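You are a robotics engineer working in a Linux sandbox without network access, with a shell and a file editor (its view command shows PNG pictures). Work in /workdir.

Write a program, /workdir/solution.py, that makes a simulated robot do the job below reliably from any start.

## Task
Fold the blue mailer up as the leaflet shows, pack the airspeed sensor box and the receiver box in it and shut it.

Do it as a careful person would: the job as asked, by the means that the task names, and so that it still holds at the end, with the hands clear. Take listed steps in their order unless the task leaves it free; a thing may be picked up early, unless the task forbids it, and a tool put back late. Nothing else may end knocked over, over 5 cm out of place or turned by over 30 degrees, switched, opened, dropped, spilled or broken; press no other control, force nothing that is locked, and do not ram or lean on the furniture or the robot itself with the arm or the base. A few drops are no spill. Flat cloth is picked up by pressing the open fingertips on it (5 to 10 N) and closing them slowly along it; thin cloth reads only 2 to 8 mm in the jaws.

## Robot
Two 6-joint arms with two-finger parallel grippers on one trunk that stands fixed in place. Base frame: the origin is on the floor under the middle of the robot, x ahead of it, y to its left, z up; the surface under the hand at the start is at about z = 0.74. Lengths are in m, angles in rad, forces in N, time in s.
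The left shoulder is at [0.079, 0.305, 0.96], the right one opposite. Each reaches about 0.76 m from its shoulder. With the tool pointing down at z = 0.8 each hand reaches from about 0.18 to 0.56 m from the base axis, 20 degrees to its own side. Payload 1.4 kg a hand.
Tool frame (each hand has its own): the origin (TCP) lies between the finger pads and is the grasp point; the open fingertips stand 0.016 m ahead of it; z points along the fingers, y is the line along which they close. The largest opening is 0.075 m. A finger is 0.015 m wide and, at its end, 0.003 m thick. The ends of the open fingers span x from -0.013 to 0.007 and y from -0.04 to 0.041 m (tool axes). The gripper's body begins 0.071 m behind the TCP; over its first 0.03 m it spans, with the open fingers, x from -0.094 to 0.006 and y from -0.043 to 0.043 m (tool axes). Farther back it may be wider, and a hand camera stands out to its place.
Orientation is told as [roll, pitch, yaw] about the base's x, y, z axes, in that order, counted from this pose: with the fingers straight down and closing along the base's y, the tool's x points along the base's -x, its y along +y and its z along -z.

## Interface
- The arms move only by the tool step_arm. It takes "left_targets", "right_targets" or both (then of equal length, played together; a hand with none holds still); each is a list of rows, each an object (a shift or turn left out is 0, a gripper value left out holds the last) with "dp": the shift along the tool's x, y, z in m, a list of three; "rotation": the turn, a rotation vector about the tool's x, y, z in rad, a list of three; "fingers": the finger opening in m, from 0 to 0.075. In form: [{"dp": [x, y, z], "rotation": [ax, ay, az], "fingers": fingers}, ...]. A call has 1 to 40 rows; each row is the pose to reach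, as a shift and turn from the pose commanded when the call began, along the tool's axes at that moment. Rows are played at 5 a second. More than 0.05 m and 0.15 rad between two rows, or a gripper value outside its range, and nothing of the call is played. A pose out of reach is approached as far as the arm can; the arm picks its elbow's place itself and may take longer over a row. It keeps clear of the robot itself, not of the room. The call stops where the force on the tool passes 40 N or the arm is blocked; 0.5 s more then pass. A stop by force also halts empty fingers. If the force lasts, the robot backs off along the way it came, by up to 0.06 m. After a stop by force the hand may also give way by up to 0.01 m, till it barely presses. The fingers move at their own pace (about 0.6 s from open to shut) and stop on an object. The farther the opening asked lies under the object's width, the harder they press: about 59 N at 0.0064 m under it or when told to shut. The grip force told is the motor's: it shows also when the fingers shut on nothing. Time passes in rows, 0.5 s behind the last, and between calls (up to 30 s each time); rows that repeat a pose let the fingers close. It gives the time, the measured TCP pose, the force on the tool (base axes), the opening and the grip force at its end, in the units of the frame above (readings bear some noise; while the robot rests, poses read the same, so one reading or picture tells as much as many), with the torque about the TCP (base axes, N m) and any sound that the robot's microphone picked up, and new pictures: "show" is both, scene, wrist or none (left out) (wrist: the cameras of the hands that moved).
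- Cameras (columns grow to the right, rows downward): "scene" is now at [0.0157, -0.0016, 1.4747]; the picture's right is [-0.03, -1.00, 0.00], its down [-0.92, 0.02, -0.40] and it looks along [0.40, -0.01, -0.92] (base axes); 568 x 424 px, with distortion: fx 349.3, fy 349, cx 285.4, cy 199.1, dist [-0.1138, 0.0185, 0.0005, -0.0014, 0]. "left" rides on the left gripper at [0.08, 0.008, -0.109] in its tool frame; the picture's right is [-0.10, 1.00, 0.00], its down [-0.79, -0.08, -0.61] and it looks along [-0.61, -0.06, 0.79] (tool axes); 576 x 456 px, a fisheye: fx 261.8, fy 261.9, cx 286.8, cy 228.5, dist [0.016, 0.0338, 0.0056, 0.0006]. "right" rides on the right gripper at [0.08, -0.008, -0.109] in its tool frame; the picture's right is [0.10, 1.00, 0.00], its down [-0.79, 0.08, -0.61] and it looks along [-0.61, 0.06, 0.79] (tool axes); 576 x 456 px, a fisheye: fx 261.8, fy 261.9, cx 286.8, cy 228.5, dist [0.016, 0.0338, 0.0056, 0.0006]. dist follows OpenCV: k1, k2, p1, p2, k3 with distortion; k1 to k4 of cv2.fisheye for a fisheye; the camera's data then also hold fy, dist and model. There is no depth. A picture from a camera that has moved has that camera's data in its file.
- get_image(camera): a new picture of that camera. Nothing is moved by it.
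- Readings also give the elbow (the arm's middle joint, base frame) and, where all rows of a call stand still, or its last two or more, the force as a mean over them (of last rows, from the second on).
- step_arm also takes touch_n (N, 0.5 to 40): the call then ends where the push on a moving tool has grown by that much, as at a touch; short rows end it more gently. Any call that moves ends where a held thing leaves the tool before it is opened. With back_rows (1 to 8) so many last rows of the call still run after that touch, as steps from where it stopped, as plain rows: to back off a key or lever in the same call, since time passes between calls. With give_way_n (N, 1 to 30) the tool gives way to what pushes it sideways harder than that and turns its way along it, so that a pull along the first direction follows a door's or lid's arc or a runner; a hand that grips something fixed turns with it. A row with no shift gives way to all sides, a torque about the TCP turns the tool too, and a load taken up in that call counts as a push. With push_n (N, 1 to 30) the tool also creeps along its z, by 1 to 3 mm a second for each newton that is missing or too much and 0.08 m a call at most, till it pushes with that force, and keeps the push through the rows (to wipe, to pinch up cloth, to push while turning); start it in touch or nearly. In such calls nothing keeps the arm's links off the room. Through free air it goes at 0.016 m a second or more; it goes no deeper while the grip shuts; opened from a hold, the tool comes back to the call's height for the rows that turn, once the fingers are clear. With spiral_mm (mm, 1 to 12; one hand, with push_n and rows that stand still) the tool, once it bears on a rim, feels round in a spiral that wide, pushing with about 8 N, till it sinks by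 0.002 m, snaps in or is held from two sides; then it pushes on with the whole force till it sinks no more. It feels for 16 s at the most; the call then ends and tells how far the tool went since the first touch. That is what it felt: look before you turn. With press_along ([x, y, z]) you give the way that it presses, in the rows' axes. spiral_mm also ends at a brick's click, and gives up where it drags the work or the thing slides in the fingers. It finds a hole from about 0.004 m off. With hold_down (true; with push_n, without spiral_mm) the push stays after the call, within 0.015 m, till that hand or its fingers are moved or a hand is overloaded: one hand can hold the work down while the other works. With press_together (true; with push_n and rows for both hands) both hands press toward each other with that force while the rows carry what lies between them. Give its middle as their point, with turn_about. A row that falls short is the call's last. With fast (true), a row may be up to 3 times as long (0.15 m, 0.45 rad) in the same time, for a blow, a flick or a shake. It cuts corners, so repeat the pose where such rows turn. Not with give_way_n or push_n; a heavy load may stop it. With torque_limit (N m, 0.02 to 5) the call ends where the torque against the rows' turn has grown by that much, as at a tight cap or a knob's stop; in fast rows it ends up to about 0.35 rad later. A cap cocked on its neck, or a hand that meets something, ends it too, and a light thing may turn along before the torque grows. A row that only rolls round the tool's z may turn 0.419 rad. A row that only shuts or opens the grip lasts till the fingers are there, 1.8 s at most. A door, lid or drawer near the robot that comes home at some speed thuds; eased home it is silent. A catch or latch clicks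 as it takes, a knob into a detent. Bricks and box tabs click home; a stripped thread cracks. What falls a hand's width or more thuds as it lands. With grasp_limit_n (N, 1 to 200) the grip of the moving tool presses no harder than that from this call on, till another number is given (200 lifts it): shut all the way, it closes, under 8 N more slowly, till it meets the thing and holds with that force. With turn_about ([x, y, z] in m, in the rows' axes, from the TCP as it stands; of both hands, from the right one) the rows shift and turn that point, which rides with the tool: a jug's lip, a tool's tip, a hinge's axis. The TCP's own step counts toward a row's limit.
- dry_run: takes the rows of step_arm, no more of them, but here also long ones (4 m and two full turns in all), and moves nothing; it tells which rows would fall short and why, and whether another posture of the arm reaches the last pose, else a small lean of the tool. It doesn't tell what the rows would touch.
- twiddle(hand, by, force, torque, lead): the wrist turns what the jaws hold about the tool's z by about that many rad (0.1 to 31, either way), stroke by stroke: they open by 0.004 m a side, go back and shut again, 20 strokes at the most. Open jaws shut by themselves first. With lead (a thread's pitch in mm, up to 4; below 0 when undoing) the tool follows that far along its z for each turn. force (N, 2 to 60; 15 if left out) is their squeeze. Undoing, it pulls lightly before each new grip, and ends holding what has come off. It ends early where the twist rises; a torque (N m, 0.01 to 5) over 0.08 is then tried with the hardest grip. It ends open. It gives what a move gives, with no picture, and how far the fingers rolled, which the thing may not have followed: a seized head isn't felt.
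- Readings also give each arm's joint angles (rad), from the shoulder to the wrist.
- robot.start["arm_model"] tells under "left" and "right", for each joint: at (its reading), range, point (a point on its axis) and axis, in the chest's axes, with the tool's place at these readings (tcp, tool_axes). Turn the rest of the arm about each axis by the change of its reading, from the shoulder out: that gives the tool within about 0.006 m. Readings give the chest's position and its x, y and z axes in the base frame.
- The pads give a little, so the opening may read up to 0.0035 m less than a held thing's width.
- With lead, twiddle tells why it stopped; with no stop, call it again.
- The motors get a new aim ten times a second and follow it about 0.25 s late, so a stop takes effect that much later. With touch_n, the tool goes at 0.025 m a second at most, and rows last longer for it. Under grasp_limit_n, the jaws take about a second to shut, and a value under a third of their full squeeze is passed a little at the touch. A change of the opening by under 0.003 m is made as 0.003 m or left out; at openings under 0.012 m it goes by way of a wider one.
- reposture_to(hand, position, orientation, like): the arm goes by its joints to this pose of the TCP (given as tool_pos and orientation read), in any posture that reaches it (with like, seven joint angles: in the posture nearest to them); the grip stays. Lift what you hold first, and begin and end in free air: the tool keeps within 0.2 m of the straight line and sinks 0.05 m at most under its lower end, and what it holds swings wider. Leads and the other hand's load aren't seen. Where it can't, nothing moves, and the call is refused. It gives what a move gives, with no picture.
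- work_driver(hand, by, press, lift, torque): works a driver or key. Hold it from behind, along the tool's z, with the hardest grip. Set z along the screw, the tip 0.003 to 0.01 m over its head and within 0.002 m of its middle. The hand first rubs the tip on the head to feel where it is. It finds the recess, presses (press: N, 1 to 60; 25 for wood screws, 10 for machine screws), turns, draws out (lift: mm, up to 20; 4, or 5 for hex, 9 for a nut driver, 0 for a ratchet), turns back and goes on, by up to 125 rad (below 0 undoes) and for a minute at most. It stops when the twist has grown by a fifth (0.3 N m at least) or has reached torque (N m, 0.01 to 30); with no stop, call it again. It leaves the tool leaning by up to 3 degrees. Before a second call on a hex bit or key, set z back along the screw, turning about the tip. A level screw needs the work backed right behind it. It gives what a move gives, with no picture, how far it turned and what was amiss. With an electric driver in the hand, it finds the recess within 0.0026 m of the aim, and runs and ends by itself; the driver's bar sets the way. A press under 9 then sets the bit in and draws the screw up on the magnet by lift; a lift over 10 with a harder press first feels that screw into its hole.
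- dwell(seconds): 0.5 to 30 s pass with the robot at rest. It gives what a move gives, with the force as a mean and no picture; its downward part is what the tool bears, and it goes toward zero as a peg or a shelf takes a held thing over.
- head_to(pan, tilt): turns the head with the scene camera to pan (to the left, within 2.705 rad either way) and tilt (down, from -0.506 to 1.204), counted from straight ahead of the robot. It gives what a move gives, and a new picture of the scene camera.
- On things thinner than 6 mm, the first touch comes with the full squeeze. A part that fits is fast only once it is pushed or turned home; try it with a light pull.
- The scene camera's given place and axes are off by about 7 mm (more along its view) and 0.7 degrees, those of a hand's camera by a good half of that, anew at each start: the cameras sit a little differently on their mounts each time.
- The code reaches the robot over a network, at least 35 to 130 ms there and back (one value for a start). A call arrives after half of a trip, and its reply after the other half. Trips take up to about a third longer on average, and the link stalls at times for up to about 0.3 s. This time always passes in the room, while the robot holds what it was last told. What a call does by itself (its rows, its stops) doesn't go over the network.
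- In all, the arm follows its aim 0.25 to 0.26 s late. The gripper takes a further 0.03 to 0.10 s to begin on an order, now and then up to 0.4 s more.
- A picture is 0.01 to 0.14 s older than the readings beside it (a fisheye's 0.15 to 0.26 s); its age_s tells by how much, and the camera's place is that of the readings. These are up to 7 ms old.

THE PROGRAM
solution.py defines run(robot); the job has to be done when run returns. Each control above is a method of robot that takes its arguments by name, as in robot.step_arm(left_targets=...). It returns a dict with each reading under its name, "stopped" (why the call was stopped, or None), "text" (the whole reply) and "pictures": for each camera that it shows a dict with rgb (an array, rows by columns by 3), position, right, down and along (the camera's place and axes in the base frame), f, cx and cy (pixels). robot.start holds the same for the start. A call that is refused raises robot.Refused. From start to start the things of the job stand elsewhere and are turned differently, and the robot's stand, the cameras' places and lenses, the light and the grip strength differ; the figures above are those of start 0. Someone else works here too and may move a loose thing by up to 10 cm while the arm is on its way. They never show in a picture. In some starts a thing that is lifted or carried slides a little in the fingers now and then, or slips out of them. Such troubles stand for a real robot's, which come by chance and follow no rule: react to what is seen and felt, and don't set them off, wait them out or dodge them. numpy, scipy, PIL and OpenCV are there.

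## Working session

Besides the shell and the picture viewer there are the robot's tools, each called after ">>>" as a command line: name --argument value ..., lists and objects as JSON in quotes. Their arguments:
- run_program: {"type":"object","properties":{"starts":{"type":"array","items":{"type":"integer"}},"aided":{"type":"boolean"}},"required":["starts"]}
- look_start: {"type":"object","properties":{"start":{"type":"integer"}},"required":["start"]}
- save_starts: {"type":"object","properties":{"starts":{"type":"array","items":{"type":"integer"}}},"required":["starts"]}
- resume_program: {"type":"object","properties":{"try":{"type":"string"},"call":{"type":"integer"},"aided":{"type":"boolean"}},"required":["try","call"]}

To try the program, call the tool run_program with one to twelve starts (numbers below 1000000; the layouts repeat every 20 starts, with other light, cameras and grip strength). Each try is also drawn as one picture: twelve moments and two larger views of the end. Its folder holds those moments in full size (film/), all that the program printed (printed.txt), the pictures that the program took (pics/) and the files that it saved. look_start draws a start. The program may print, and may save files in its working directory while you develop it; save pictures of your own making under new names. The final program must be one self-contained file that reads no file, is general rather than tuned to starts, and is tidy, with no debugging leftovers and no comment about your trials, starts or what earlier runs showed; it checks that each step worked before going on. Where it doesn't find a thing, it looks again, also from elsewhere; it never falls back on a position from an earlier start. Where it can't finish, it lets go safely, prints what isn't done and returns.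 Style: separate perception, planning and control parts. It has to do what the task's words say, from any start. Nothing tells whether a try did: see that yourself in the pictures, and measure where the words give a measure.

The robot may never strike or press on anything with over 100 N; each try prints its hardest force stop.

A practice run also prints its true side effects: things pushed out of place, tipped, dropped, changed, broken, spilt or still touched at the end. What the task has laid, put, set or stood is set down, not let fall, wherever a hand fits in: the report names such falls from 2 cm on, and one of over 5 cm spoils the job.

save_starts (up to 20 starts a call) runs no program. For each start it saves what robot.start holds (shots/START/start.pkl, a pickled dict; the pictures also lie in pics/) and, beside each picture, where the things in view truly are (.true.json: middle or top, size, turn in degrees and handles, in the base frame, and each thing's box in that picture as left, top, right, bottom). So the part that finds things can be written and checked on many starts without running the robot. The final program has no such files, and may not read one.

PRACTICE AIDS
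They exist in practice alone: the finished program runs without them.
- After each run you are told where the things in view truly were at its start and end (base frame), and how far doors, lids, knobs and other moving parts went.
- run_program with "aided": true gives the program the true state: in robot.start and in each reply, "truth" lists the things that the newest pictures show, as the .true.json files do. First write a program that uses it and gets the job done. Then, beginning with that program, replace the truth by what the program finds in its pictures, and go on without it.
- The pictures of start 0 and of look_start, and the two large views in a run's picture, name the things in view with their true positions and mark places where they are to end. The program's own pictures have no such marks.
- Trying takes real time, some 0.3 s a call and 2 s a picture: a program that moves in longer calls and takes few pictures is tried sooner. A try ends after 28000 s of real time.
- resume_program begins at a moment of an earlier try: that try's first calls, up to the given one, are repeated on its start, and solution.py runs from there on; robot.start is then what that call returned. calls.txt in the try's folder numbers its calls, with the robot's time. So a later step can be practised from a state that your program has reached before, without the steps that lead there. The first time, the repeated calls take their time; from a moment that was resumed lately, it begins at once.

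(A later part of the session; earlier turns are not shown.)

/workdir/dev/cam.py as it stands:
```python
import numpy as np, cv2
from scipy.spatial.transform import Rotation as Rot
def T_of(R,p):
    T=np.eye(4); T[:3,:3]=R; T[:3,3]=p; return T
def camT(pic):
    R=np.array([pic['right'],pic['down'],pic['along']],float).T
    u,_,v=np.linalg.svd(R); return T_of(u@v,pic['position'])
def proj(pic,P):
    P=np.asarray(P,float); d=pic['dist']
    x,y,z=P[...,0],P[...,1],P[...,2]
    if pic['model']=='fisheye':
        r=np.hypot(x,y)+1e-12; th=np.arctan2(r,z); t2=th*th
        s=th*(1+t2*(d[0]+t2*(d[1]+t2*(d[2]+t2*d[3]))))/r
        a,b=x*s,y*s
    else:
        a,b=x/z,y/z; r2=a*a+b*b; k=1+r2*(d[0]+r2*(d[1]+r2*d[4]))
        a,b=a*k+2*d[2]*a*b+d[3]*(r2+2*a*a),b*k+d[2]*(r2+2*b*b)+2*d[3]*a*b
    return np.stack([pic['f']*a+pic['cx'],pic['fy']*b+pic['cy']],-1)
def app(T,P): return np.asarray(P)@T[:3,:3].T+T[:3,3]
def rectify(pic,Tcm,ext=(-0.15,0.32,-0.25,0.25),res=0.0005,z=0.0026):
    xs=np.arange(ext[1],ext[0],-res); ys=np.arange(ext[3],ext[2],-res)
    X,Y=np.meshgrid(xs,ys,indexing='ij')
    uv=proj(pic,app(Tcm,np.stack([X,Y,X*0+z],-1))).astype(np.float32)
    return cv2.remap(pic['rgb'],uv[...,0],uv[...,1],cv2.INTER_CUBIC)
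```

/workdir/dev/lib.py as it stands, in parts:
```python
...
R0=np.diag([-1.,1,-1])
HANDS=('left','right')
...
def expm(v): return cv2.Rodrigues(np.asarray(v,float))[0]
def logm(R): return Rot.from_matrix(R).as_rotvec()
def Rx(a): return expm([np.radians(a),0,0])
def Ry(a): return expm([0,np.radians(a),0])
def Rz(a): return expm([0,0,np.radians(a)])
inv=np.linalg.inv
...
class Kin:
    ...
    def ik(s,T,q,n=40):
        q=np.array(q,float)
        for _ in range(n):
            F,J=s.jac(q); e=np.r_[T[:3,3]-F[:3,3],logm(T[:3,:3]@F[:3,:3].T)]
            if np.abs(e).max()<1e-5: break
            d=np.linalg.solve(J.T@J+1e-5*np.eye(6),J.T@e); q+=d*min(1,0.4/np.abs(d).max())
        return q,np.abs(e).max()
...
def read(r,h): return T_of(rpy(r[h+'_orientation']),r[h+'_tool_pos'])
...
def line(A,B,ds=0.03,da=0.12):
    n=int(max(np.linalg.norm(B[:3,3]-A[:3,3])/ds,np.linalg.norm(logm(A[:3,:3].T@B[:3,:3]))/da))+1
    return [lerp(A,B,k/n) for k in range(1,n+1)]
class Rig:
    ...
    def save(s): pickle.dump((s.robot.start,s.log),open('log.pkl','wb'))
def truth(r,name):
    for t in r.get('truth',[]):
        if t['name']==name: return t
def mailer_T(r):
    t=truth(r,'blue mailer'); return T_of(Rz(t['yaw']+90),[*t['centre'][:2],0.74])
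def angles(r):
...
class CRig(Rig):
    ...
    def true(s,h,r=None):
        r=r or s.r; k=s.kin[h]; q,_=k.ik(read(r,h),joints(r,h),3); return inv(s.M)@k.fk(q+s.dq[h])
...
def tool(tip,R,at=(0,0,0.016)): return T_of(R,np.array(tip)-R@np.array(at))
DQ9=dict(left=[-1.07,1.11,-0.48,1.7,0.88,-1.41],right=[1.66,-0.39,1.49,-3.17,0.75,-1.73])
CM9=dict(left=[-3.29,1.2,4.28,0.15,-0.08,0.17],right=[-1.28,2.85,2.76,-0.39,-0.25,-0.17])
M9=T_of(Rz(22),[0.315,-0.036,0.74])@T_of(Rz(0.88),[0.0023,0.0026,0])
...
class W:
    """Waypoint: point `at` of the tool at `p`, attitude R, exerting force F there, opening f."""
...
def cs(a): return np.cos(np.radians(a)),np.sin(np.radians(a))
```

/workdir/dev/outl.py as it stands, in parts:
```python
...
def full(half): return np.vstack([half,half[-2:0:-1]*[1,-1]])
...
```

```bash
cd /workdir; cat > dev/geo.py <<'E'
from lib import *
from scipy.spatial import ConvexHull
MM=1e-3
def rect(x0,x1,y0,y1): return [(x0,y0),(x1,y0),(x1,y1),(x0,y1)]
def sym(p): return p+[(x,-y) for x,y in p[::-1]]
PAN={}   # name: parent, hinge point, axis, outline
PAN['base']=(None,None,None,rect(-56.4,56.4,-93.2,93.2))
PAN['F']=('base',(-56.4,0),(0,1),sym([(-109.5,0),(-112.4,7),(-119.5,10),(-119.5,90),(-56.4,90)]))
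PAN['B']=('base',(56.4,0),(0,-1),rect(56.4,119.3,-90,90))
PAN['L']=('B',(119.3,0),(0,-1),rect(119.3,229.2,-82,82))
PAN['T']=('L',(229.2,0),(0,-1),sym([(229.2,77.6),(268,77.6),(278,75),(285.3,67.6),(288,57.6)]))
for c,s in (('l',1),('r',-1)):
    m=lambda p:[(x,s*y) for x,y in p]
    ear=[(59.6,90),(117.2,90),(115.6,119),(101.2,141.6),(60,141.6)]
    PAN[c+'BE']=('B',(0,s*90),(s,0),m(ear)); PAN[c+'FE']=('F',(0,s*90),(s,0),m([(-x,y) for x,y in ear]))
    PAN[c+'O']=('base',(0,s*93.2),(s,0),m(rect(-57.2,57.2,93.2,156.3)))
    PAN[c+'P']=(c+'O',(0,s*156.3),(s,0),m(rect(-53.4,53.4,156.3,163)))
    PAN[c+'I']=(c+'P',(0,s*163),(s,0),m([(-53.4,163),(53.4,163),(50.6,223.6),(-50.6,223.6)]))
    PAN[c+'W']=('L',(0,s*82),(s,0),m([(120.4,82),(126.8,100),(135,111.5),(144,120),(156,129),(168.8,136),(204,136),(223,84),(223,82)]))
def frames(a):
    T={}
    for n,(par,p,ax,_) in PAN.items():
        if par is None: T[n]=np.eye(4); continue
        p=np.array([*p,1.3])*MM; R=expm(np.radians(a.get(n,0))*np.array([*ax,0.])); T[n]=T[par]@T_of(R,p-R@p)
    return T
def polys(a):
    T=frames(a); return {n:app(T[n],np.c_[np.array(v[3]),np.full(len(v[3]),1.3)]*MM) for n,v in PAN.items()}
def _grid(o):
    o=np.array(o,np.float32); lo,hi=o.min(0),o.max(0)
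    P=[(x,y) for x in np.arange(lo[0],hi[0],4) for y in np.arange(lo[1],hi[1],4) if cv2.pointPolygonTest(o,(float(x),float(y)),False)>0]
    for a,b in zip(o,np.roll(o,-1,0)): P+=list(a+(b-a)*np.linspace(0,1,int(np.linalg.norm(b-a)/2)+2)[:,None])
    return np.c_[np.array(P),np.full(len(P),1.3)]*MM
GRID={n:_grid(v[3]) for n,v in PAN.items()}
def boxp(x0,x1,y0,y1,z0,z1): return np.array([(x,y,z) for x in(x0,x1) for y in(y0,y1) for z in(z0,z1)],float)
def parts(w):
    w=w*500; o={}
    for s,c in ((1,'+'),(-1,'-')):
        sec=lambda z,x0,x1,t:[(x,s*(w+y),z) for x in(x0,x1) for y in(0,t)]
        o['tip'+c]=np.array(sec(12,-8,3,2.3)+sec(0,-18,4,4))
        o['fin'+c]=np.array(sec(0,-18,4,4)+sec(-12,-29,4,6)+sec(-42,-55,6,17))
        o['root'+c]=np.array(sec(-42,-55,6,17)+sec(-58,-99,7,23)+sec(-72,-99,8,max(43-w,8) if w>16 else 27))
    o['body']=boxp(-94,6,-43,43,-101,-71)
    t=np.arange(8)*np.pi/4; o['motor']=np.array([(-44+33*np.cos(a),33*np.sin(a),z) for a in t for z in(-101,-270)])
    Rc=Ry(-37.7); o['cam']=boxp(-21,21,-21,21,-25,0)@Rc.T+[80,0,-109]
    o['stalk']=np.vstack([boxp(-15,-10,-6,6,-150,-140),boxp(85,90,-6,6,-145,-135)])
    return {k:v*MM for k,v in o.items()}
def clear(T,w,a,lim=0.008,skip=('tip',)):
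    Fr=frames(a); out=[]; Ti=inv(T)
    for k,V in parts(w).items():
        if k.startswith(skip): continue
        E=ConvexHull(V).equations
        z=app(T,V)[:,2].min()
        if z<lim and not k.startswith('fin'): out.append((k,'table',z))
        for n in PAN:
            d=(app(Ti@Fr[n],GRID[n])@E[:,:3].T+E[:,3]).max(1).min()-0.0013
            if d<lim: out.append((k,n,d))
    return ' '.join(f'{k}/{n}:{d*1e3:.0f}' for k,n,d in sorted(out,key=lambda o:o[2])[:5])
def handgap(T1,w1,T2,w2):
    best=(9,)
    for k,V in parts(w1).items():
        P=app(inv(T2)@T1,np.vstack([V]+[(V*t+np.roll(V,s,0)*(1-t)) for s in range(1,len(V)) for t in (.25,.5)]))
        for k2,V2 in parts(w2).items():
            E=ConvexHull(V2).equations; d=(P@E[:,:3].T+E[:,3]).max(1).min(); best=min(best,(round(d*1e3),k,k2)) if len(best)>1 else (round(d*1e3),k,k2)
    return best
def chest(T,w):
    d=9
    for k,V in parts(w).items():
        P=app(T,np.vstack([V]+[(V*t+np.roll(V,s,0)*(1-t)) for s in range(1,len(V)) for t in (.25,.5)]))
        d=min(d,np.hypot(np.maximum(P[:,0]-0.16,0),np.maximum(np.abs(P[:,2]-0.885)-0.01,0)).min())
    return round(d*1e3)
def draw(a,hands,name='tmp/a.png',views=((0,89.9),(0,0),(90,0),(35,30)),S=1000,size=400):
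    faces=[(P,(200,110,50)) for P in polys(a).values()]
    for T,w in hands:
        for V in parts(w).values():
            H=ConvexHull(V); faces+=[(app(T,V[f]),(110,110,110)) for f in H.simplices]
    ims=[]
    for az,el in views:
        c,s=cs(az); ce,se=cs(el); f=np.array([c*ce,s*ce,-se]); r=np.array([s,-c,0]); u=np.cross(r,f); im=np.full((size,size,3),255,np.uint8); Z=np.full((size,size),9.)
        yy,xx=np.mgrid[:size,:size]
        for P,col in faces:
            Q=P-[0,0,0.08]; uv=np.c_[size/2+S*Q@r,size/2-S*Q@u]; d=Q@f; m=np.zeros((size,size),np.uint8); cv2.fillPoly(m,[uv.round().astype(np.int32)],1); m=m>0
            co=np.linalg.lstsq(np.c_[uv,np.ones(len(uv))],d,rcond=None)[0]; D=np.clip(co[0]*xx[m]+co[1]*yy[m]+co[2],d.min(),d.max()); n=np.linalg.svd(P-P.mean(0))[2][2]
            ok=D<Z[m]; iy,ix=yy[m][ok],xx[m][ok]; Z[iy,ix]=D[ok]; im[iy,ix]=np.array(col)*(0.55+0.6*abs(n@[0.3,0.5,0.8]))
        ims.append(im)
    cv2.imwrite(name,np.hstack(ims))
def att(yaw=0,roll=0,pitch=0,h='right'):
    """Right-hand attitude; mirrored for the left. roll>0 leans the hand outward, pitch>0 camera down."""
    s=1 if h=='right' else -1
    return Rz(s*yaw)@Rx(s*roll)@Ry(-pitch)@R0
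_st=pickle.load(open('/workdir/shots/9/start.pkl','rb')); KIN={h:Kin(_st,h) for h in HANDS}
def reach(h,T,x0=0.39,y0=0):
    k=KIN[h]; Tb=T_of(np.eye(3),[x0,y0,0.74])@T; s=1 if h=='right' else -1
    q,e=k.ik(Tb,[s*0.5,0.6,1.8,0.6,1.57,0],80)
    m=np.minimum(q-k.lo,k.hi-q); return ('FAIL' if e>1e-3 else f'm{m.min():.2f}(j{m.argmin()+1})')+f' ch{chest(Tb,0)}'
E
cat > dev/h.py <<'E'
from geo import *
import glob, os
G9=M9@inv(T_of(Rz(21.9),[0.3153,-0.0361,0.74]))
ST9=pickle.load(open('/workdir/shots/9/start.pkl','rb'))
ABBR={'front wall':'F','back wall':'B','lid':'L','tuck flap':'T'}
for w_,c_ in (('left','l'),('right','r')):
    for k_,v_ in (('outer wall','O'),('wall top','P'),('inner wall','I'),('back ear','BE'),('front ear','FE'),('lid wing','W')): ABBR[w_+' '+k_]=c_+v_
def tang(r): return {ABBR.get(t['name'][12:],t['name']):t['now'] for t in r.get('truth',[]) if 'now' in t and 'mailer' in t['name']}
PIV={'F':(-56.4,0),'B':(56.4,0),'lO':(0,93.2),'rO':(0,-93.2)}
def tpose(r):
    t=truth(r,'blue mailer')
    if not t: return None
    A=[(0,0)];B=[t['centre'][:2]]
    for u in r['truth']:
        n=ABBR.get(u['name'][12:])
        if n in PIV and 'pivot' in u: A.append(PIV[n]); B.append(u['pivot'][:2])
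    A=np.array(A)*MM;B=np.array(B); yaw=(t['yaw']+90+90)%180-90
    if len(A)>2:
        a=A-A.mean(0); b=B-B.mean(0); yaw=np.clip(np.degrees(np.arctan2((a[:,0]*b[:,1]-a[:,1]*b[:,0]).sum(),(a*b).sum())),yaw-.5,yaw+.5)
    R=Rz(yaw); return T_of(R,[*(B.mean(0)-R[:2,:2]@A.mean(0)),0.74])
class Dev(FRig):
    def __init__(s,robot):
        st=robot.start; robot.start=ST9; super().__init__(robot,DQ9,CM9,M9); robot.start=st; s.r=st; s.states={}
        if st['time']>0:
            for f in sorted(glob.glob('/workdir/runs/*/states.pkl'))[::-1]:
                S=pickle.load(open(f,'rb')); k=s.key(st)
                if k in S: s.cmd,s.w,s.q,s.M=S[k]; break
            else: raise RuntimeError('no state')
    def key(s,r): return (r['time'],*r['left_tool_pos'],*r['right_tool_pos'])
    def note(s):
        s.states[s.key(s.r)]=(dict(s.cmd),dict(s.w),dict(s.q),s.M.copy()); pickle.dump(s.states,open('states.pkl','wb'))
    def do(s,**kw):
        r=super().do(**kw); s.note(); return r
    def wait(s,t):
        s.r=s.robot.dwell(seconds=t); s.log.append(dict(s.r,tag='dwell')); s.note()
    def setM(s,M):
        D=inv(M)@s.M; s.M=M
        s.w={h:W(app(D,w.p),D[:3,:3]@w.R,D[:3,:3]@w.F,w.at,w.f) for h,w in s.w.items()}; s.note()
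    def sync(s):
        M=tpose(s.r)
        if M is not None: s.setM(G9@M)
    def rep(s,t,h='right',only=None):
        r=s.r; M=tpose(r); m=truth(r,'blue mailer'); d=''
        if M is not None:
            D=inv(s.M)@G9@M; d=f'box {D[0,3]*1e3:.0f},{D[1,3]*1e3:.0f},{np.degrees(logm(D[:3,:3])[2]):.1f}'+(f" tilt{m['tilt']}" if m['tilt'] else '')
        print(f"{len(s.log)} {t} err",((app(s.true(h),s.w[h].at)-s.w[h].p)*1e3).round(0),' '.join(f'{k}={v:.0f}' for k,v in sorted(tang(r).items()) if abs(v)>=0.5 and (not only or k in only)),d)
TIP=(0,0,0.012)
def P(h,x,y,z,yaw=0,roll=0,pitch=0,F=(0,0,0),f=None,at=TIP):
    """Waypoint in mm, y counted outward on that hand's side."""
    s=-1 if h=='right' else 1
    return W([x*MM,s*y*MM,z*MM],att(yaw,roll,pitch,h),(F[0],s*F[1],F[2]),(at[0],s*at[1],at[2]),f)
def chk(h,w,a,x0=0.39,y0=0): return reach(h,w.T,x0,y0)+' '+clear(w.T,w.f or 0,a)
E
cat > tmp/t1.py <<'E'
import sys; sys.path.insert(0,'dev')
from h import *
LOW=(0,0.0375,0.012)
for x0 in (0.28,0.33,0.39):
    print('x0',x0)
    print(' hold',chk('left',P('left',-30,50,3,0,30,10),{'B':100},x0),'|',chk('left',P('left',-45,60,3,-35,50,0),{'B':140},x0),'|',chk('left',P('left',-45,60,3,-10,50,15),{'B':140},x0))
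    for x in (90,-90): print(' under',x,chk('right',P('right',x,145,0,0,46,0,f=0.075,at=LOW),{},x0),'|',chk('right',P('right',x,145,0,0,15,0),{},x0))
    for th in (10,30,50,70,90,110,140):
        c,s=cs(th); y=np.interp(th,[45,80],[98,80])
        print('  B',th,chk('right',P('right',56.4+48*c+5*s,y,48*s-5*c+1,0,45,0),{'B':th,'rBE':max(0,np.degrees(np.arctan(c))+8)},x0))
E
python tmp/t1.py
```

```text
x0 0.28
 hold m0.48(j3) ch2 body/L:-11 body/lW:-10 root-/L:-10 root-/lW:-10 root+/lW:-10 | m0.02(j4) ch0 body/lW:-16 root-/lW:-6 motor/lW:-1 fin-/lW:3 fin+/base:4 | m0.12(j4) ch0 body/lW:-16 root-/lW:-13 motor/lW:-3 fin-/lW:-0 fin+/base:3
 under 90 m0.74(j5) ch98  | m1.07(j4) ch98 
 under -90 m0.22(j3) ch0  | m0.37(j3) ch0 
  B 10 m0.77(j5) ch115 fin+/rBE:0 fin+/rW:4 fin-/rW:4 root+/rBE:4 fin-/rBE:8
  B 30 m0.77(j5) ch109 fin+/rW:-5 root+/rW:-2 fin-/rW:-2 root-/rW:-1 fin+/rBE:1
  B 50 m0.77(j5) ch99 root+/rW:-12 fin+/rW:-8 body/rW:-3 fin+/rBE:0 fin-/rBE:4
  B 70 m0.78(j5) ch86 body/rW:-16 root+/rW:-12 fin+/rW:-8 fin+/rBE:-3 fin-/rBE:-0
  B 90 m0.79(j5) ch69 root+/rW:-4 body/rW:-2 fin+/rW:-2 fin-/rW:-2 root-/rW:-1
  B 110 m0.79(j5) ch53 fin-/B:1 fin-/rBE:1 fin+/B:2 fin+/rBE:2 fin+/L:5
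  B 140 m0.73(j3) ch31 fin-/rBE:3 fin-/B:4 fin+/rBE:5 fin+/B:5
x0 0.33
 hold m0.67(j3) ch26 body/L:-11 body/lW:-10 root-/L:-10 root-/lW:-10 root+/lW:-10 | m0.24(j3) ch15 body/lW:-16 root-/lW:-6 motor/lW:-1 fin-/lW:3 fin+/base:4 | m0.28(j3) ch34 body/lW:-16 root-/lW:-13 motor/lW:-3 fin-/lW:-0 fin+/base:3
 under 90 m0.74(j5) ch148  | m0.93(j4) ch148 
 under -90 m0.44(j3) ch0  | m0.56(j3) ch0 
  B 10 m0.77(j5) ch165 fin+/rBE:0 fin+/rW:4 fin-/rW:4 root+/rBE:4 fin-/rBE:8
  B 30 m0.77(j5) ch159 fin+/rW:-5 root+/rW:-2 fin-/rW:-2 root-/rW:-1 fin+/rBE:1
  B 50 m0.77(j5) ch149 root+/rW:-12 fin+/rW:-8 body/rW:-3 fin+/rBE:0 fin-/rBE:4
  B 70 m0.77(j5) ch136 body/rW:-16 root+/rW:-12 fin+/rW:-8 fin+/rBE:-3 fin-/rBE:-0
  B 90 m0.78(j5) ch119 root+/rW:-4 body/rW:-2 fin+/rW:-2 fin-/rW:-2 root-/rW:-1
  B 110 m0.78(j5) ch103 fin-/B:1 fin-/rBE:1 fin+/B:2 fin+/rBE:2 fin+/L:5
  B 140 m0.79(j5) ch81 fin-/rBE:3 fin-/B:4 fin+/rBE:5 fin+/B:5
x0 0.39
 hold m0.91(j3) ch74 body/L:-11 body/lW:-10 root-/L:-10 root-/lW:-10 root+/lW:-10 | m0.46(j3) ch52 body/lW:-16 root-/lW:-6 motor/lW:-1 fin-/lW:3 fin+/base:4 | m0.51(j3) ch62 body/lW:-16 root-/lW:-13 motor/lW:-3 fin-/lW:-0 fin+/base:3
 under 90 m0.74(j5) ch208  | m0.72(j4) ch208 
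 under -90 m0.71(j3) ch28  | m0.81(j3) ch29 
  B 10 m0.76(j5) ch224 fin+/rBE:0 fin+/rW:4 fin-/rW:4 root+/rBE:4 fin-/rBE:8
  B 30 m0.76(j5) ch219 fin+/rW:-5 root+/rW:-2 fin-/rW:-2 root-/rW:-1 fin+/rBE:1
  B 50 m0.76(j5) ch209 root+/rW:-12 fin+/rW:-8 body/rW:-3 fin+/rBE:0 fin-/rBE:4
  B 70 m0.77(j5) ch196 body/rW:-16 root+/rW:-12 fin+/rW:-8 fin+/rBE:-3 fin-/rBE:-0
  B 90 m0.77(j5) ch179 root+/rW:-4 body/rW:-2 fin+/rW:-2 fin-/rW:-2 root-/rW:-1
  B 110 m0.77(j5) ch163 fin-/B:1 fin-/rBE:1 fin+/B:2 fin+/rBE:2 fin+/L:5
  B 140 m0.78(j5) ch141 fin-/rBE:3 fin-/B:4 fin+/rBE:5 fin+/B:5
```

```bash
cd /workdir; cat > tmp/t2.py <<'E'
import json,glob,numpy as np
for k in range(20):
    T={}
    for f in glob.glob(f'shots/{k}/pics/*.true.json'):
        d=json.load(open(f)); d=d['things'] if isinstance(d,dict) and 'things' in d else d
        for t in d: T[t['name']]=t
    g=lambda n:(T[n]['centre'][:2],T[n]['yaw']) if n in T else None
    m=g('blue mailer')
    print(k,m and (m[0],(m[1]+180)%180-90),g('airspeed sensor box'),g('receiver box'),g('strip holder'),[(n,t.get('centre'),t.get('size')) for n,t in T.items() if 'leaflet' in n][:1] if k<3 else '')
E
python tmp/t2.py; ls shots/0/pics; python -c "
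import json;print(open('/workdir/shots/0/pics/000_scene.true.json').read()[:300])"
```

```text
0 ([0.315, -0.169], 15.0) ([0.493, 0.107], -1.0) ([0.515, -0.366], -86.0) ([0.367, 0.33], -90.0) []
1 ([0.238, -0.03], 0.0) ([0.468, 0.168], -36.0) ([0.489, -0.219], 60.0) ([0.317, 0.38], -90.0) [('wing panel leaflet', [0.62, 0.715, 0.873], [0.42, 0.193, 0.265])]
2 ([0.246, 0.1], 23.0) ([0.509, 0.387], 153.0) ([0.483, -0.153], 66.0) None []
3 ([0.306, 0.028], -12.0) ([0.511, 0.203], -154.0) ([0.5, -0.211], -60.0) ([0.367, 0.48], -90.0) 
4 ([0.261, 0.084], -3.0) ([0.381, 0.366], -81.0) ([0.45, -0.15], 39.0) None 
5 ([0.263, 0.073], -24.0) ([0.463, 0.262], -119.0) ([0.35, -0.213], 40.0) None 
6 ([0.351, -0.069], 26.0) ([0.612, 0.164], 10.0) ([0.599, -0.231], 15.0) ([0.417, 0.43], -90.0) 
7 ([0.422, 0.048], 7.0) ([0.621, 0.273], 85.0) ([0.667, -0.115], 167.0) ([0.467, 0.48], -90.0) 
8 ([0.273, 0.013], -7.0) ([0.512, 0.215], 42.0) ([0.42, -0.215], 17.0) ([0.317, 0.43], -90.0) 
9 ([0.315, -0.036], 22.0) ([0.467, 0.218], -48.0) ([0.572, -0.236], -75.0) ([0.367, 0.38], -90.0) 
10 ([0.247, -0.039], 8.0) ([0.432, 0.213], 91.0) ([0.446, -0.272], 84.0) None 
11 ([0.281, -0.11], -16.0) ([0.466, 0.136], -101.0) ([0.516, -0.346], -24.0) ([0.317, 0.33], -90.0) 
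12 ([0.314, -0.046], -38.0) ([0.536, 0.044], 97.0) ([0.479, -0.325], -4.0) ([0.367, 0.38], -90.0) 
13 ([0.303, -0.125], 23.0) ([0.562, 0.166], -163.0) ([0.518, -0.35], 142.0) ([0.367, 0.38], -90.0) 
14 ([0.28, 0.036], 31.0) ([0.553, 0.279], -20.0) ([0.566, -0.058], -102.0) ([0.367, 0.48], -90.0) 
15 ([0.323, -0.009], -19.0) ([0.541, 0.203], -103.0) ([0.473, -0.257], -79.0) ([0.367, 0.48], -90.0) 
16 ([0.33, 0.063], -22.0) ([0.54, 0.311], 151.0) ([0.476, -0.178], 22.0) None 
17 ([0.272, -0.145], -2.0) ([0.479, 0.151], 46.0) ([0.523, -0.323], 115.0) ([0.367, 0.33], -90.0) 
18 ([0.402, -0.087], 27.0) ([0.616, 0.204], -25.0) ([0.595, -0.215], 33.0) ([0.467, 0.38], -90.0) 
19 ([0.287, 0.049], -9.0) ([0.513, 0.283], 126.0) ([0.457, -0.19], 178.0) ([0.367, 0.48], -90.0) 
000_left.json
000_left.png
000_left.true.json
000_right.json
000_right.png
000_right.true.json
000_scene.json
000_scene.png
000_scene.true.json
{"time_s": 0.0, "things": [{"name": "blue mailer", "centre": [0.315, -0.169, 0.741], "size": [0.186, 0.113, 0.003], "yaw": -75.0, "tilt": 0, "foot_top_z": [0.74, 0.743], "box": [313, 168, 406, 234]}, {"name": "airspeed sensor box", "centre": [0.493, 0.107, 0.749], "size": [0.076, 0.048, 0.019], "yaw
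```

```bash
cd /workdir; cat > dev/opt.py <<'E'
from h import *
from functools import lru_cache
from scipy.optimize import minimize
@lru_cache(None)
def hulls(w):
    o=[]
    for k,V in parts(w).items():
        E=np.unique(ConvexHull(V).equations.round(6),axis=0)
        S=np.unique(np.vstack([V]+[(V*t+np.roll(V,s,0)*(1-t)) for s in range(1,len(V)) for t in (.25,.5)]).round(3),axis=0)
        o.append((k,V,E,S[::3]))
    return o
def cloud(a,drop=()):
    Fr=frames(a); return np.vstack([app(Fr[n],GRID[n])[::2] for n in PAN if n not in drop and (n=='base' or app(Fr[n],GRID[n])[:,2].max()>0.004)])
def score(h,w,C,x0,y0,other=None,finw=2.5,detail=False):
    T=w.T; Q=app(inv(T),C); Tb=T_of(np.eye(3),[x0,y0,0.74])@T; v={}
    for k,V,E,S in hulls(w.f or 0):
        if k.startswith('tip'): continue
        fin=k.startswith('fin'); d=(Q@E[:,:3].T+E[:,3]).max(1).min()-0.0013
        v[k]=min(d,app(T,V)[:,2].min())*1e3*(finw if fin else 1)+(6 if fin else 0)
        Pb=app(Tb,S); v['ch'+k]=np.hypot(np.maximum(Pb[:,0]-0.16,0),np.maximum(np.abs(Pb[:,2]-0.885)-0.01,0)).min()*1e3-10
        if other is not None: v['o'+k]=(app(inv(T),other)@E[:,:3].T+E[:,3]).max(1).min()*1e3-10
    k=KIN[h]; s=1 if h=='right' else -1; q,e=k.ik(Tb,[s*0.5,0.6,1.8,0.6,1.57,0],30); m=np.minimum(q-k.lo,k.hi-q)
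    v[f'j{m.argmin()+1}']=m.min()*80-e*1000
    if detail: return ' '.join(f'{k}:{d:.0f}' for k,d in sorted(v.items(),key=lambda t:t[1])[:3])
    return -np.log(np.exp(-np.array(list(v.values()))/3).sum())*3
def handpts(w): return np.vstack([app(w.T,S) for k,V,E,S in hulls(w.f or 0)])
def best(h,p,states,x0=0.39,y0=0,other=None,f=0,at=TIP,seeds=((0,30,0),(45,30,0),(-45,30,0),(90,0,30),(-90,0,-20),(0,10,30)),n=3,drop=()):
    C=np.vstack([cloud(a,drop) for a in states]); O=None if other is None else np.vstack([handpts(o) for o in other]); res=[]
    for s in seeds:
        r=minimize(lambda x:-score(h,P(h,*p,*x,f=f,at=at),C,x0,y0,O),s,method='Nelder-Mead',options=dict(initial_simplex=np.vstack([s,s+15*np.eye(3)]),xatol=2,fatol=0.3,maxfev=90))
        res.append((r.fun,r.x))
    out=[]
    for fv,x in sorted(res,key=lambda t:t[0]):
        if any(np.abs(x-o).max()<15 for o in out): continue
        out.append(x); print('   ',p,x.round(0),score(h,P(h,*p,*x,f=f,at=at),C,x0,y0,O,detail=True))
        if len(out)>=n: break
    return out[0]
E
cat > tmp/t1.py <<'E'
import sys; sys.path.insert(0,'dev')
from opt import *
t=time.time()
print('hold A'); best('left',(-10,50,3),[{'B':t} for t in (80,105)],0.28)
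print('hold 140'); best('left',(-30,65,3),[{'B':t} for t in (100,120,140)],0.39)
for th in (30,50,70,90,110):
    c,s=cs(th); y=np.interp(th,[45,80],[96,82]); print(th)
    best('right',(round(56.4+48*c+4*s),round(y),round(48*s-4*c+1)),[{'B':th,'rBE':max(0,np.degrees(np.arctan(c))+8)}],0.28,drop=('rBE',),n=2)
print(time.time()-t)
E
python tmp/t1.py
```

```text
hold A
    (-10, 50, 3) [ 90. -16.  33.] chbody:19 body:20 fin+:20
    (-10, 50, 3) [-77.  22. -23.] j6:9 chcam:12 body:12
    (-10, 50, 3) [-37.  42.  10.] body:-2 chmotor:1 chcam:5
hold 140
    (-30, 65, 3) [-87.  45. -20.] chmotor:-1 body:-0 fin+:10
    (-30, 65, 3) [-31.  66.   1.] body:-3 j4:6 root+:9
    (-30, 65, 3) [-72.  49.  10.] body:-4 chmotor:-4 root-:11
30
    (100, 96, 22) [ 88. -29.  36.] fin+:33 fin-:33 root-:36
    (100, 96, 22) [-73.  36. -19.] fin+:31 fin-:31 root+:34
50
    (90, 94, 35) [-61.  56. -14.] j3:28 root+:29 fin+:30
    (90, 94, 35) [ 77. -39.  36.] fin-:26 fin+:27 j3:28
70
    (77, 86, 45) [-48.  42.  38.] fin+:16 fin-:17 chmotor:20
    (77, 86, 45) [33. 80. 14.] root+:16 j5:16 body:17
90
    (60, 82, 49) [  3.  54. -30.] fin+:15 fin-:15 j4:19
    (60, 82, 49) [59. 61. 20.] root+:14 fin+:15 body:16
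110
    (44, 82, 47) [-63. -24. -36.] fin-:26 fin+:28 root-:28
    (44, 82, 47) [101.  28.  15.] fin+:24 body:26 j4:26
7.50014853477478
```

```bash
cd /workdir; cat > tmp/t1.py <<'E'
import sys; sys.path.insert(0,'dev')
from opt import *
for th,y,r,p in ((0,135,45,0),(0,110,45,-5),(10,100,48,-12),(20,98,52,-22),(30,94,54,-28),(40,88,54,-30),(50,82,54,-30),(70,80,54,-30),(90,80,54,-30),(110,80,50,-25),(125,78,45,-15),(140,75,40,-5)):
    c,s=cs(th); w=P('right',56.4+45*c+5*s,y,45*s-5*c+1 if th>10 else 3+th/5,0,r,p)
    print(th,chk('right',w,{'B':th,'rBE':np.interp(th,[0,20,45],[45,30,0])},0.28),'|',reach('right',w.T,0.39))
w=P('right',56.4+45*.64+4,82,33,0,54,-30); hl=P('left',-10,50,3,90,-16,33)
draw({'B':50},[(w.T,0),(hl.T,0)])
E
python tmp/t1.py
```

```text
0 m0.76(j5) ch113  | m0.75(j5) ch221
0 m0.75(j5) ch123 fin+/rBE:0 | m0.67(j4) ch232
10 m0.68(j5) ch140 fin+/rBE:-3 fin-/rW:-1 fin+/rW:-0 root-/rW:3 fin-/rBE:5 | m0.29(j4) ch249
20 m0.48(j4) ch165 root+/rW:-12 fin+/rW:-8 body/rW:-4 root-/rW:-3 fin+/rBE:-2 | FAIL ch275
30 m0.22(j4) ch179 body/rW:-16 root+/rW:-12 fin+/rW:-8 fin+/rBE:-2 body/table:2 | FAIL ch289
40 m0.16(j4) ch181 body/rW:-16 root+/rW:-12 fin+/rW:-8 fin+/rBE:-2 fin-/rBE:0 | FAIL ch291
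50 m0.19(j4) ch176 body/rW:-13 root+/rW:-8 fin+/rW:-4 fin+/rBE:-2 fin+/B:-1 | FAIL ch286
70 m0.24(j4) ch164 fin+/B:2 fin+/rBE:3 fin-/B:3 fin-/rBE:3 fin+/rW:3 | FAIL ch274
90 m0.31(j4) ch148 fin+/rBE:5 fin-/rBE:5 fin+/B:5 fin-/B:5 fin+/rW:8 | FAIL ch258
110 m0.59(j4) ch118 fin-/rBE:4 fin+/B:5 fin-/B:5 fin+/rBE:5 | m-0.08(j4) ch228
125 m0.72(j5) ch80 fin-/B:4 fin-/rBE:4 fin+/B:5 fin+/rBE:6 | m0.55(j4) ch190
140 m0.85(j5) ch45 fin-/B:4 fin-/rBE:6 fin+/B:6 | m0.84(j5) ch155
```

View /workdir/tmp/a.png

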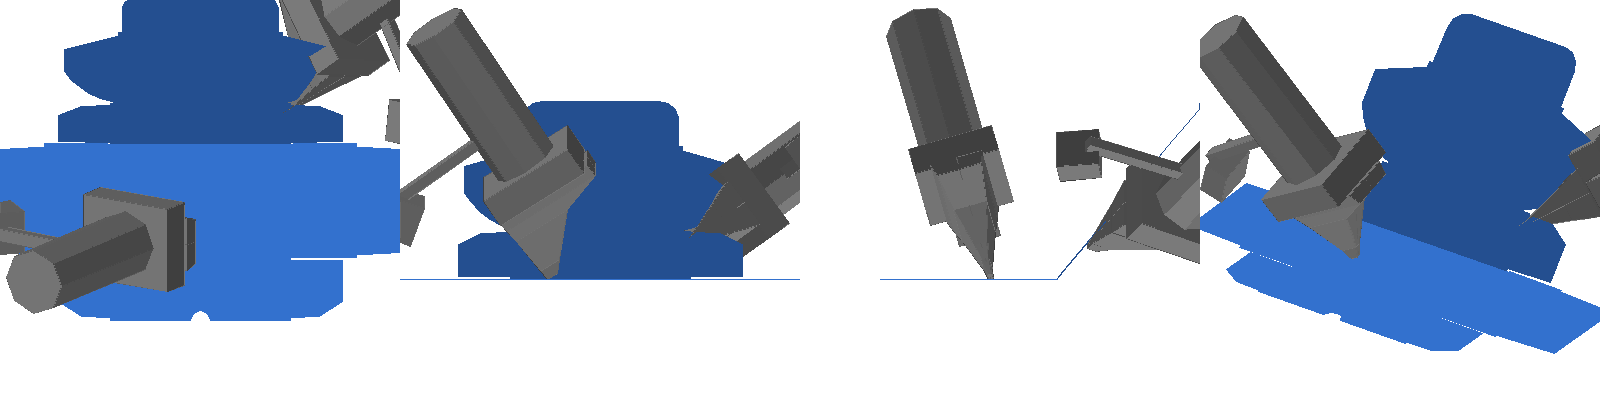

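```bash
cd /workdir; cat > tmp/t1.py <<'E'
import sys; sys.path.insert(0,'dev')
from opt import *
for th,y,r,p in ((0,135,50,0),(0,110,55,0),(10,104,60,0),(20,102,65,0),(30,100,70,0),(40,90,72,0),(50,80,72,0),(70,80,70,-5),(90,80,65,-8),(110,80,60,-5),(125,78,50,0),(140,75,45,0)):
    c,s=cs(th); w=P('right',56.4+45*c+5*s,y,45*s-5*c+1 if th>10 else 3+th/5,0,r,p)
    print(th,chk('right',w,{'B':th,'rBE':np.interp(th,[0,20,45],[35,25,0])},0.3),'|',reach('right',w.T,0.39),reach('right',w.T,0.3,-0.05),reach('right',w.T,0.3,0.05))
import json
from PIL import Image
o=[]
for k in (1,9,10):
    st=pickle.load(open(f'shots/{k}/start.pkl','rb')); p=st['pictures']['scene']
    im=rectify(p,inv(camT(p))@T_of(np.eye(3),[0,0,0.74]),ext=(0.0,0.8,-0.5,0.4),res=0.002,z=0).copy()
    for x in (0.1,0.2,0.3,0.4,0.5,0.6,0.7): cv2.line(im,(0,int((0.8-x)/0.002)),(450,int((0.8-x)/0.002)),(255,0,0)); 
    o.append(im)
Image.fromarray(np.hstack(o)).save('tmp/a.png')
E
python tmp/t1.py
```

```text
0 m0.67(j5) ch134  | m0.67(j5) ch222 m0.67(j5) ch134 m0.69(j5) ch134
0 m0.59(j5) ch136 fin+/rBE:-2 | m0.58(j5) ch223 m0.58(j5) ch136 m0.62(j5) ch136
10 m0.50(j5) ch138 fin+/rBE:-3 fin-/rBE:8 | m0.50(j5) ch225 m0.49(j5) ch138 m0.53(j5) ch138
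20 m0.41(j5) ch138 fin+/rBE:-2 fin+/rW:6 fin-/rBE:6 body/table:8 | m0.41(j5) ch224 m0.40(j5) ch138 m0.45(j5) ch138
30 m0.32(j5) ch136 fin+/rBE:-5 fin-/rBE:2 fin+/rW:6 body/table:7 root+/rW:7 | m0.32(j5) ch222 m0.32(j5) ch136 m0.37(j5) ch136
40 m0.30(j5) ch132 fin+/rBE:-6 fin-/rBE:-5 root-/rBE:2 root+/rBE:5 fin+/rW:7 | m0.29(j5) ch218 m0.28(j5) ch132 m0.35(j5) ch132
50 m0.31(j5) ch125 fin-/rBE:-7 fin+/rBE:-6 root-/rBE:-4 fin+/B:-1 fin-/B:0 | m0.30(j5) ch212 m0.28(j5) ch125 m0.37(j5) ch125
70 m0.32(j5) ch119 fin+/rBE:-4 fin-/rBE:-2 fin+/B:-1 fin-/B:0 root-/rBE:1 | m0.31(j5) ch208 m0.32(j5) ch119 m0.36(j5) ch119
90 m0.40(j5) ch109 fin+/rBE:1 fin-/rBE:1 fin+/B:1 fin-/B:1 fin+/rW:4 | m0.40(j5) ch199 m0.41(j5) ch109 m0.42(j5) ch109
110 m0.49(j5) ch85 fin-/rBE:1 fin+/rBE:2 fin+/B:2 fin-/B:2 root-/rBE:6 | m0.49(j5) ch175 m0.49(j5) ch85 m0.53(j5) ch85
125 m0.70(j5) ch63 fin-/rBE:2 fin-/B:2 fin+/B:3 fin+/rBE:3 | m0.69(j5) ch153 m0.67(j5) ch63 m0.75(j5) ch63
140 m0.80(j5) ch53 fin-/B:3 fin-/rBE:4 fin+/B:5 fin+/rBE:7 | m0.78(j5) ch143 m0.76(j5) ch53 m0.85(j5) ch53
```

View /workdir/tmp/a.png

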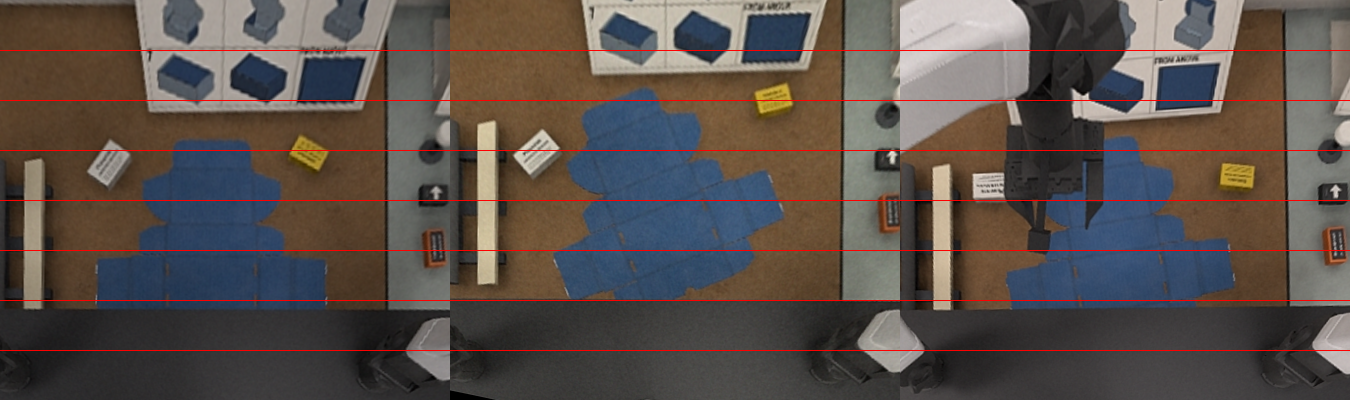

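```bash
cd /workdir
cat > dev/ops.py <<'E'
from h import *
LOW=(0,0.0375,0.012)   # tip of the outer finger when open
OT={'left':'right','right':'left'}
def up(g,h,dz=0.06,f=None):
    w=g.w[h]; g.do(**{h:[W(w.p,w.R,at=w.at),W(w.p+[0,0,dz],w.R,at=w.at,f=f)]},ds=0.02)
def park(g,h,show='none'):
    w=P(h,-30,230,170,0,25,10,f=0.075); g.do(**{h:[w]},show=show)
def drag(g,h,x0,y0,yaw=0):
    goal=G9@T_of(Rz(yaw),[x0,y0,0.74])
    for k in range(3):
        D=inv(g.M)@goal; a=np.degrees(logm(D[:3,:3])[2])
        if np.linalg.norm(D[:2,3])<0.006 and abs(a)<2: break
        w=P(h,0,0,40,0,0,15,f=0.075); g.do(**{h:[w]})
        w=P(h,0,0,2.6,0,0,15,F=(0,0,-6)); g.do(**{h:[P(h,0,0,8,0,0,15),w]},ds=0.01)
        d=D[:3,3]/np.linalg.norm(D[:3,3])
        g.do(**{h:[W(w.p,w.R,w.F+2*d),W(app(D,w.p),D[:3,:3]@w.R,w.F+2*d),W(app(D,w.p),D[:3,:3]@w.R,w.F)]},ds=0.012,da=0.05,hold=2)
        up(g,h); g.rep('drag',h); g.sync()
def hold(g,h,x,y,a,F=14):
    g.do(**{h:[P(h,x,y,60,*a,f=0)]}); g.do(**{h:[P(h,x,y,9,*a),P(h,x,y,2.6,*a),P(h,x,y,2.6,*a,F=(0,0,-F))]},ds=0.015,hold=2)
E
cat > solution.py <<'E'
import sys; sys.path.insert(0,'/workdir/dev')
from ops import *
def run(robot):
    g=Dev(robot); h='right'
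    park(g,'right')
    drag(g,'left',0.29,-0.02); up(g,'left')
    hold(g,'left',0,50,(90,-12,33)); g.rep('hold','left')
    g.do(right=[P(h,88,160,40,0,12,f=0.075,at=LOW)],show='both')
    Q=lambda y,z,F=(0,0,0):P(h,88,y,z,0,12,F=F,at=LOW)
    g.do(right=[Q(150,4),Q(150,0,(0,0,-1)),Q(141,0,(0,-3,-1))],ds=0.008); g.rep('touch')
    g.do(right=[Q(141,8,(0,-3,0))],ds=0.004); g.rep('8')
    g.do(right=[Q(139,16,(0,-2,0))],ds=0.004); g.rep('16')
    g.do(right=[Q(155,16)]); g.rep('off')
    Q=lambda y,z,r,F=(0,0,0):P(h,100,y,z,0,r,F=F,f=0)
    g.do(right=[Q(160,15,50)],hold=3)
    g.do(right=[Q(152,4,50),Q(150,1,50,(0,0,-0.5)),Q(132,1,50,(0,-1,0))],ds=0.008); g.rep('under')
    g.do(right=[Q(115,6,55,(0,-1,0)),Q(104,10,60,(0,-1,0))],ds=0.008); g.rep('in')
    def arc(th,y,r,p,F=1.5):
        c,s=cs(th); return P(h,56.4+45*c+5*s,y,45*s-3*c+1,0,r,p,F=(-F*s,0,F*c))
    for a in ((20,102,65,0),(30,100,70,0),(45,88,72,0),(60,80,70,-4),(80,80,68,-8),(105,80,60,-8)):
        g.do(right=[arc(*a)],ds=0.008,show='scene' if a[0] in (30,60,105) else 'none'); g.rep(a[0])
    g.do(right=[arc(80,80,68,-8,0),arc(55,80,70,0,0),arc(30,90,70,0,0),P(h,100,170,25,0,60)],ds=0.015,show='scene'); g.rep('free')
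    g.save()
E
cat > dev/mos.py <<'E'
import sys,glob,cv2,numpy as np
# usage: mos.py run cam [last n] : mosaic of a run's pictures
d=sorted(glob.glob(f'/workdir/runs/{sys.argv[1]}*'))[-1]; cam=sys.argv[2]; n=int(sys.argv[3]) if len(sys.argv)>3 else 6
fs=sorted(glob.glob(f'{d}/pics/*_{cam}.png'))[-n:]; ims=[]
for f in fs:
    im=cv2.imread(f)
    if cam=='scene': im=cv2.resize(im[70:290,110:400],None,fx=1.7,fy=1.7,interpolation=cv2.INTER_CUBIC)
    im=(255*(im/255.)**0.7).astype(np.uint8); cv2.putText(im,f[-13:-4],(5,15),0,0.5,(0,255,255)); ims.append(im)
c=min(3,len(ims)); ims+=[ims[0]*0]*(-len(ims)%c)
cv2.imwrite('/workdir/tmp/a.png',np.vstack([np.hstack(ims[i:i+c]) for i in range(0,len(ims),c)]))
E
```

```text
(no output)
```

>>> run_program --starts '[9]' --aided true

```text
start 9: the program crashed; ended at 11 s after 5 calls; force stops 0; side effects: spares is still touched; picture: runs/017_start9/film.png
truly, at the start (base frame, m): blue mailer middle [0.315, -0.036, 0.741], turned -68.0 degrees; airspeed sensor box middle [0.467, 0.218, 0.749], turned -48.0 degrees; blue mailer inside top [0.319, -0.035, 0.743], turned -68.0 degrees; receiver box middle [0.572, -0.236, 0.749], turned -75.0 degrees; carbon tube middle [0.367, 0.462, 0.759], turned 0.0 degrees; spruce stringer middle [0.367, 0.422, 0.758], turned 0.0 degrees; leading edge strip middle [0.367, 0.375, 0.765], turned 0.0 degrees; battery pack middle [0.357, -0.465, 0.75], turned -86.0 degrees; strip holder middle [0.367, 0.38, 0.75], turned -90.0 degrees; trailing edge strip middle [0.367, 0.312, 0.76], turned 0.0 degrees; clamp bar middle [0.337, -0.615, 0.746], turned -90.0 degrees; autopilot middle [0.462, -0.465, 0.748], turned -180.0 degrees; satellite antenna middle [0.552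, -0.465, 0.773], turned -90.0 degrees; peg strip middle [0.337, -0.765, 0.749], turned -90.0 degrees; blue mailer right inner wall middle [0.387, -0.217, 0.741], turned to 0.0 degrees (shut 90.0, open 0.0); antenna holder middle [0.552, -0.465, 0.75], turned -90.0 degrees
truly, at the end (base frame, m): blue mailer middle [0.315, -0.036, 0.741], turned -68.0 degrees; airspeed sensor box middle [0.467, 0.218, 0.749], turned -48.0 degrees; blue mailer inside top [0.319, -0.035, 0.743], turned -68.0 degrees; receiver box middle [0.572, -0.236, 0.749], turned -75.0 degrees; blue mailer front wall middle [0.234, -0.069, 0.742], turned to 0.0 degrees (shut 90.0, open 0.0); blue mailer back wall middle [0.397, -0.004, 0.741], turned to -0.0 degrees (shut 90.0, open 0.0); blue mailer left outer wall middle [0.269, 0.08, 0.742], turned to 0.0 degrees (shut 90.0, open 0.0); blue mailer right outer wall middle [0.362, -0.152, 0.742], turned to 0.0 degrees (shut 90.0, open 0.0); blue mailer left front ear middle [0.192, 0.038, 0.742], turned to 0.0 degrees (shut 90.0, open 0.0); blue mailer right front ear middle [0.278, -0.175, 0.742], turned to 0.0 degrees (shut 90.0, open 0.0); blue mailer left back ear middle [0.353, 0.103, 0.742], turned to 0.0 degrees (shut 90.0, open 0.0); blue mailer right back ear middle [0.439, -0.111, 0.742], turned to 0.0 degrees (shut 90.0, open 0.0); blue mailer left wall top middle [0.256, 0.112, 0.742], turned to -0.0 degrees (shut 90.0, open 0.0); blue mailer right wall top middle [0.375, -0.185, 0.742], turned to -0.0 degrees (shut 90.0, open 0.0); blue mailer lid middle [0.477, 0.028, 0.741], turned to 0.0 degrees (shut 90.0, open 0.0); blue mailer left inner wall middle [0.243, 0.144, 0.742], turned to -0.0 degrees (shut 90.0, open 0.0)
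truly, parts that move: blue mailer right inner wall turns from 90 (shut) to 0 (open) degrees: 0 at the start, 0 to 0 on the way, -0 at the end; blue mailer right wall top turns from 90 (shut) to 0 (open) degrees: 0 at the start, 0 to 0 on the way, -0 at the end; blue mailer right outer wall turns from 90 (shut) to 0 (open) degrees: -0 at the start, -0 to -0 on the way, 0 at the end; blue mailer right front ear turns from 90 (shut) to 0 (open) degrees: -0 at the start, -0 to -0 on the way, 0 at the end; blue mailer right back ear turns from 90 (shut) to 0 (open) degrees: 0 at the start, 0 to 0 on the way, 0 at the end; blue mailer back wall turns from 90 (shut) to 0 (open) degrees: -0 at the start, -0 to -0 on the way, -0 at the end; blue mailer front wall turns from 90 (shut) to 0 (open) degrees: 0 at the start, 0 to 0 on the way, 0 at the end; blue mailer left outer wall turns from 90 (shut) to 0 (open) degrees: -0 at the start, -0 to -0 on the way, 0 at the end
!! 4  None ["left hand out of reach, approached as far as the arm can: row 4 (row 4: the arm would meet the robot's body; short by 0.006 m and 0.07 rad)"]
Traceback (most recent call last):
  File "solution.py", line 6, in run
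    drag(g,'left',0.29,-0.02); up(g,'left')
    ~~~~^^^^^^^^^^^^^^^^^^^^^
  File "/workdir/dev/ops.py", line 17, in drag
    up(g,h); g.rep('drag',h); g.sync()
    ~~^^^^^
  File "/workdir/dev/ops.py", line 5, in up
    w=g.w[h]; g.do(**{h:[W(w.p,w.R,at=w.at),W(w.p+[0,0,dz],w.R,at=w.at,f=f)]},ds=0.02)
              ~~~~^^^^^^^^^^^^^^^^^^^^^^^^^^^^^^^^^^^^^^^^^^^^^^^^^^^^^^^^^^^^^^^^^^^^
  File "/workdir/dev/h.py", line 33, in do
    r=super().do(**kw); s.note(); return r
  File "/workdir/dev/lib.py", line 153, in do
    return s.play(out,fs,**kw)
           ~~~~~~^^^^^^^^^^^^^
  File "/workdir/dev/lib.py", line 66, in play
    s.r=r=s.robot.step_arm(**args,show=show if a+40>=n else 'none',**kw)
          ~~~~~~~~~~~~~~~~^^^^^^^^^^^^^^^^^^^^^^^^^^^^^^^^^^^^^^^^^^^^^^
Refused: row 1 steps farther than a row can; nothing moved
```

```bash
cd /workdir; cat > solution.py <<'E'
import sys; sys.path.insert(0,'/workdir/dev')
from ops import *
def run(robot):
    g=Dev(robot); rng=np.random.default_rng(0); out=[]
    rows=lambda h,Ts:[dict(dp=(inv(g.cmd[h])@T)[:3,3].tolist(),rotation=logm((inv(g.cmd[h])@T)[:3,:3]).tolist()) for T in Ts]
    for i in range(120):
        a=(rng.uniform(-70,110),rng.uniform(-10,50),rng.uniform(-10,40)); y=rng.uniform(-0.2,0.0); z=0.74+rng.uniform(0,0.12)
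        Ts=[tool([0.42-0.006*k,y,z],att(*a)) for k in range(40)]
        r=robot.dry_run(right_targets=rows('right',Ts)); out.append(('body',Ts,r['text']))
        if i<3: print(r['text'][:600])
    g.do(right=[P('right',0,250,150)])
    for i in range(120):
        a=(rng.uniform(-60,110),rng.uniform(-10,40),rng.uniform(-10,40)); b=(rng.uniform(-60,110),rng.uniform(-10,40),rng.uniform(-10,40)); x=rng.uniform(-.04,.04); z=rng.uniform(0,.06)
        L=[tool([0.4,0.13-0.004*k,0.76],att(*b,h='left')) for k in range(40)]; R=[tool([0.4+x,-0.13+0.004*k,0.76+z],att(*a)) for k in range(40)]
        r=robot.dry_run(right_targets=rows('right',R),left_targets=rows('left',L)); out.append(('hand',L,R,r['text']))
        if i<3: print(r['text'][:600])
    pickle.dump(out,open('dry.pkl','wb'))
E
```

```text
(no output)
```

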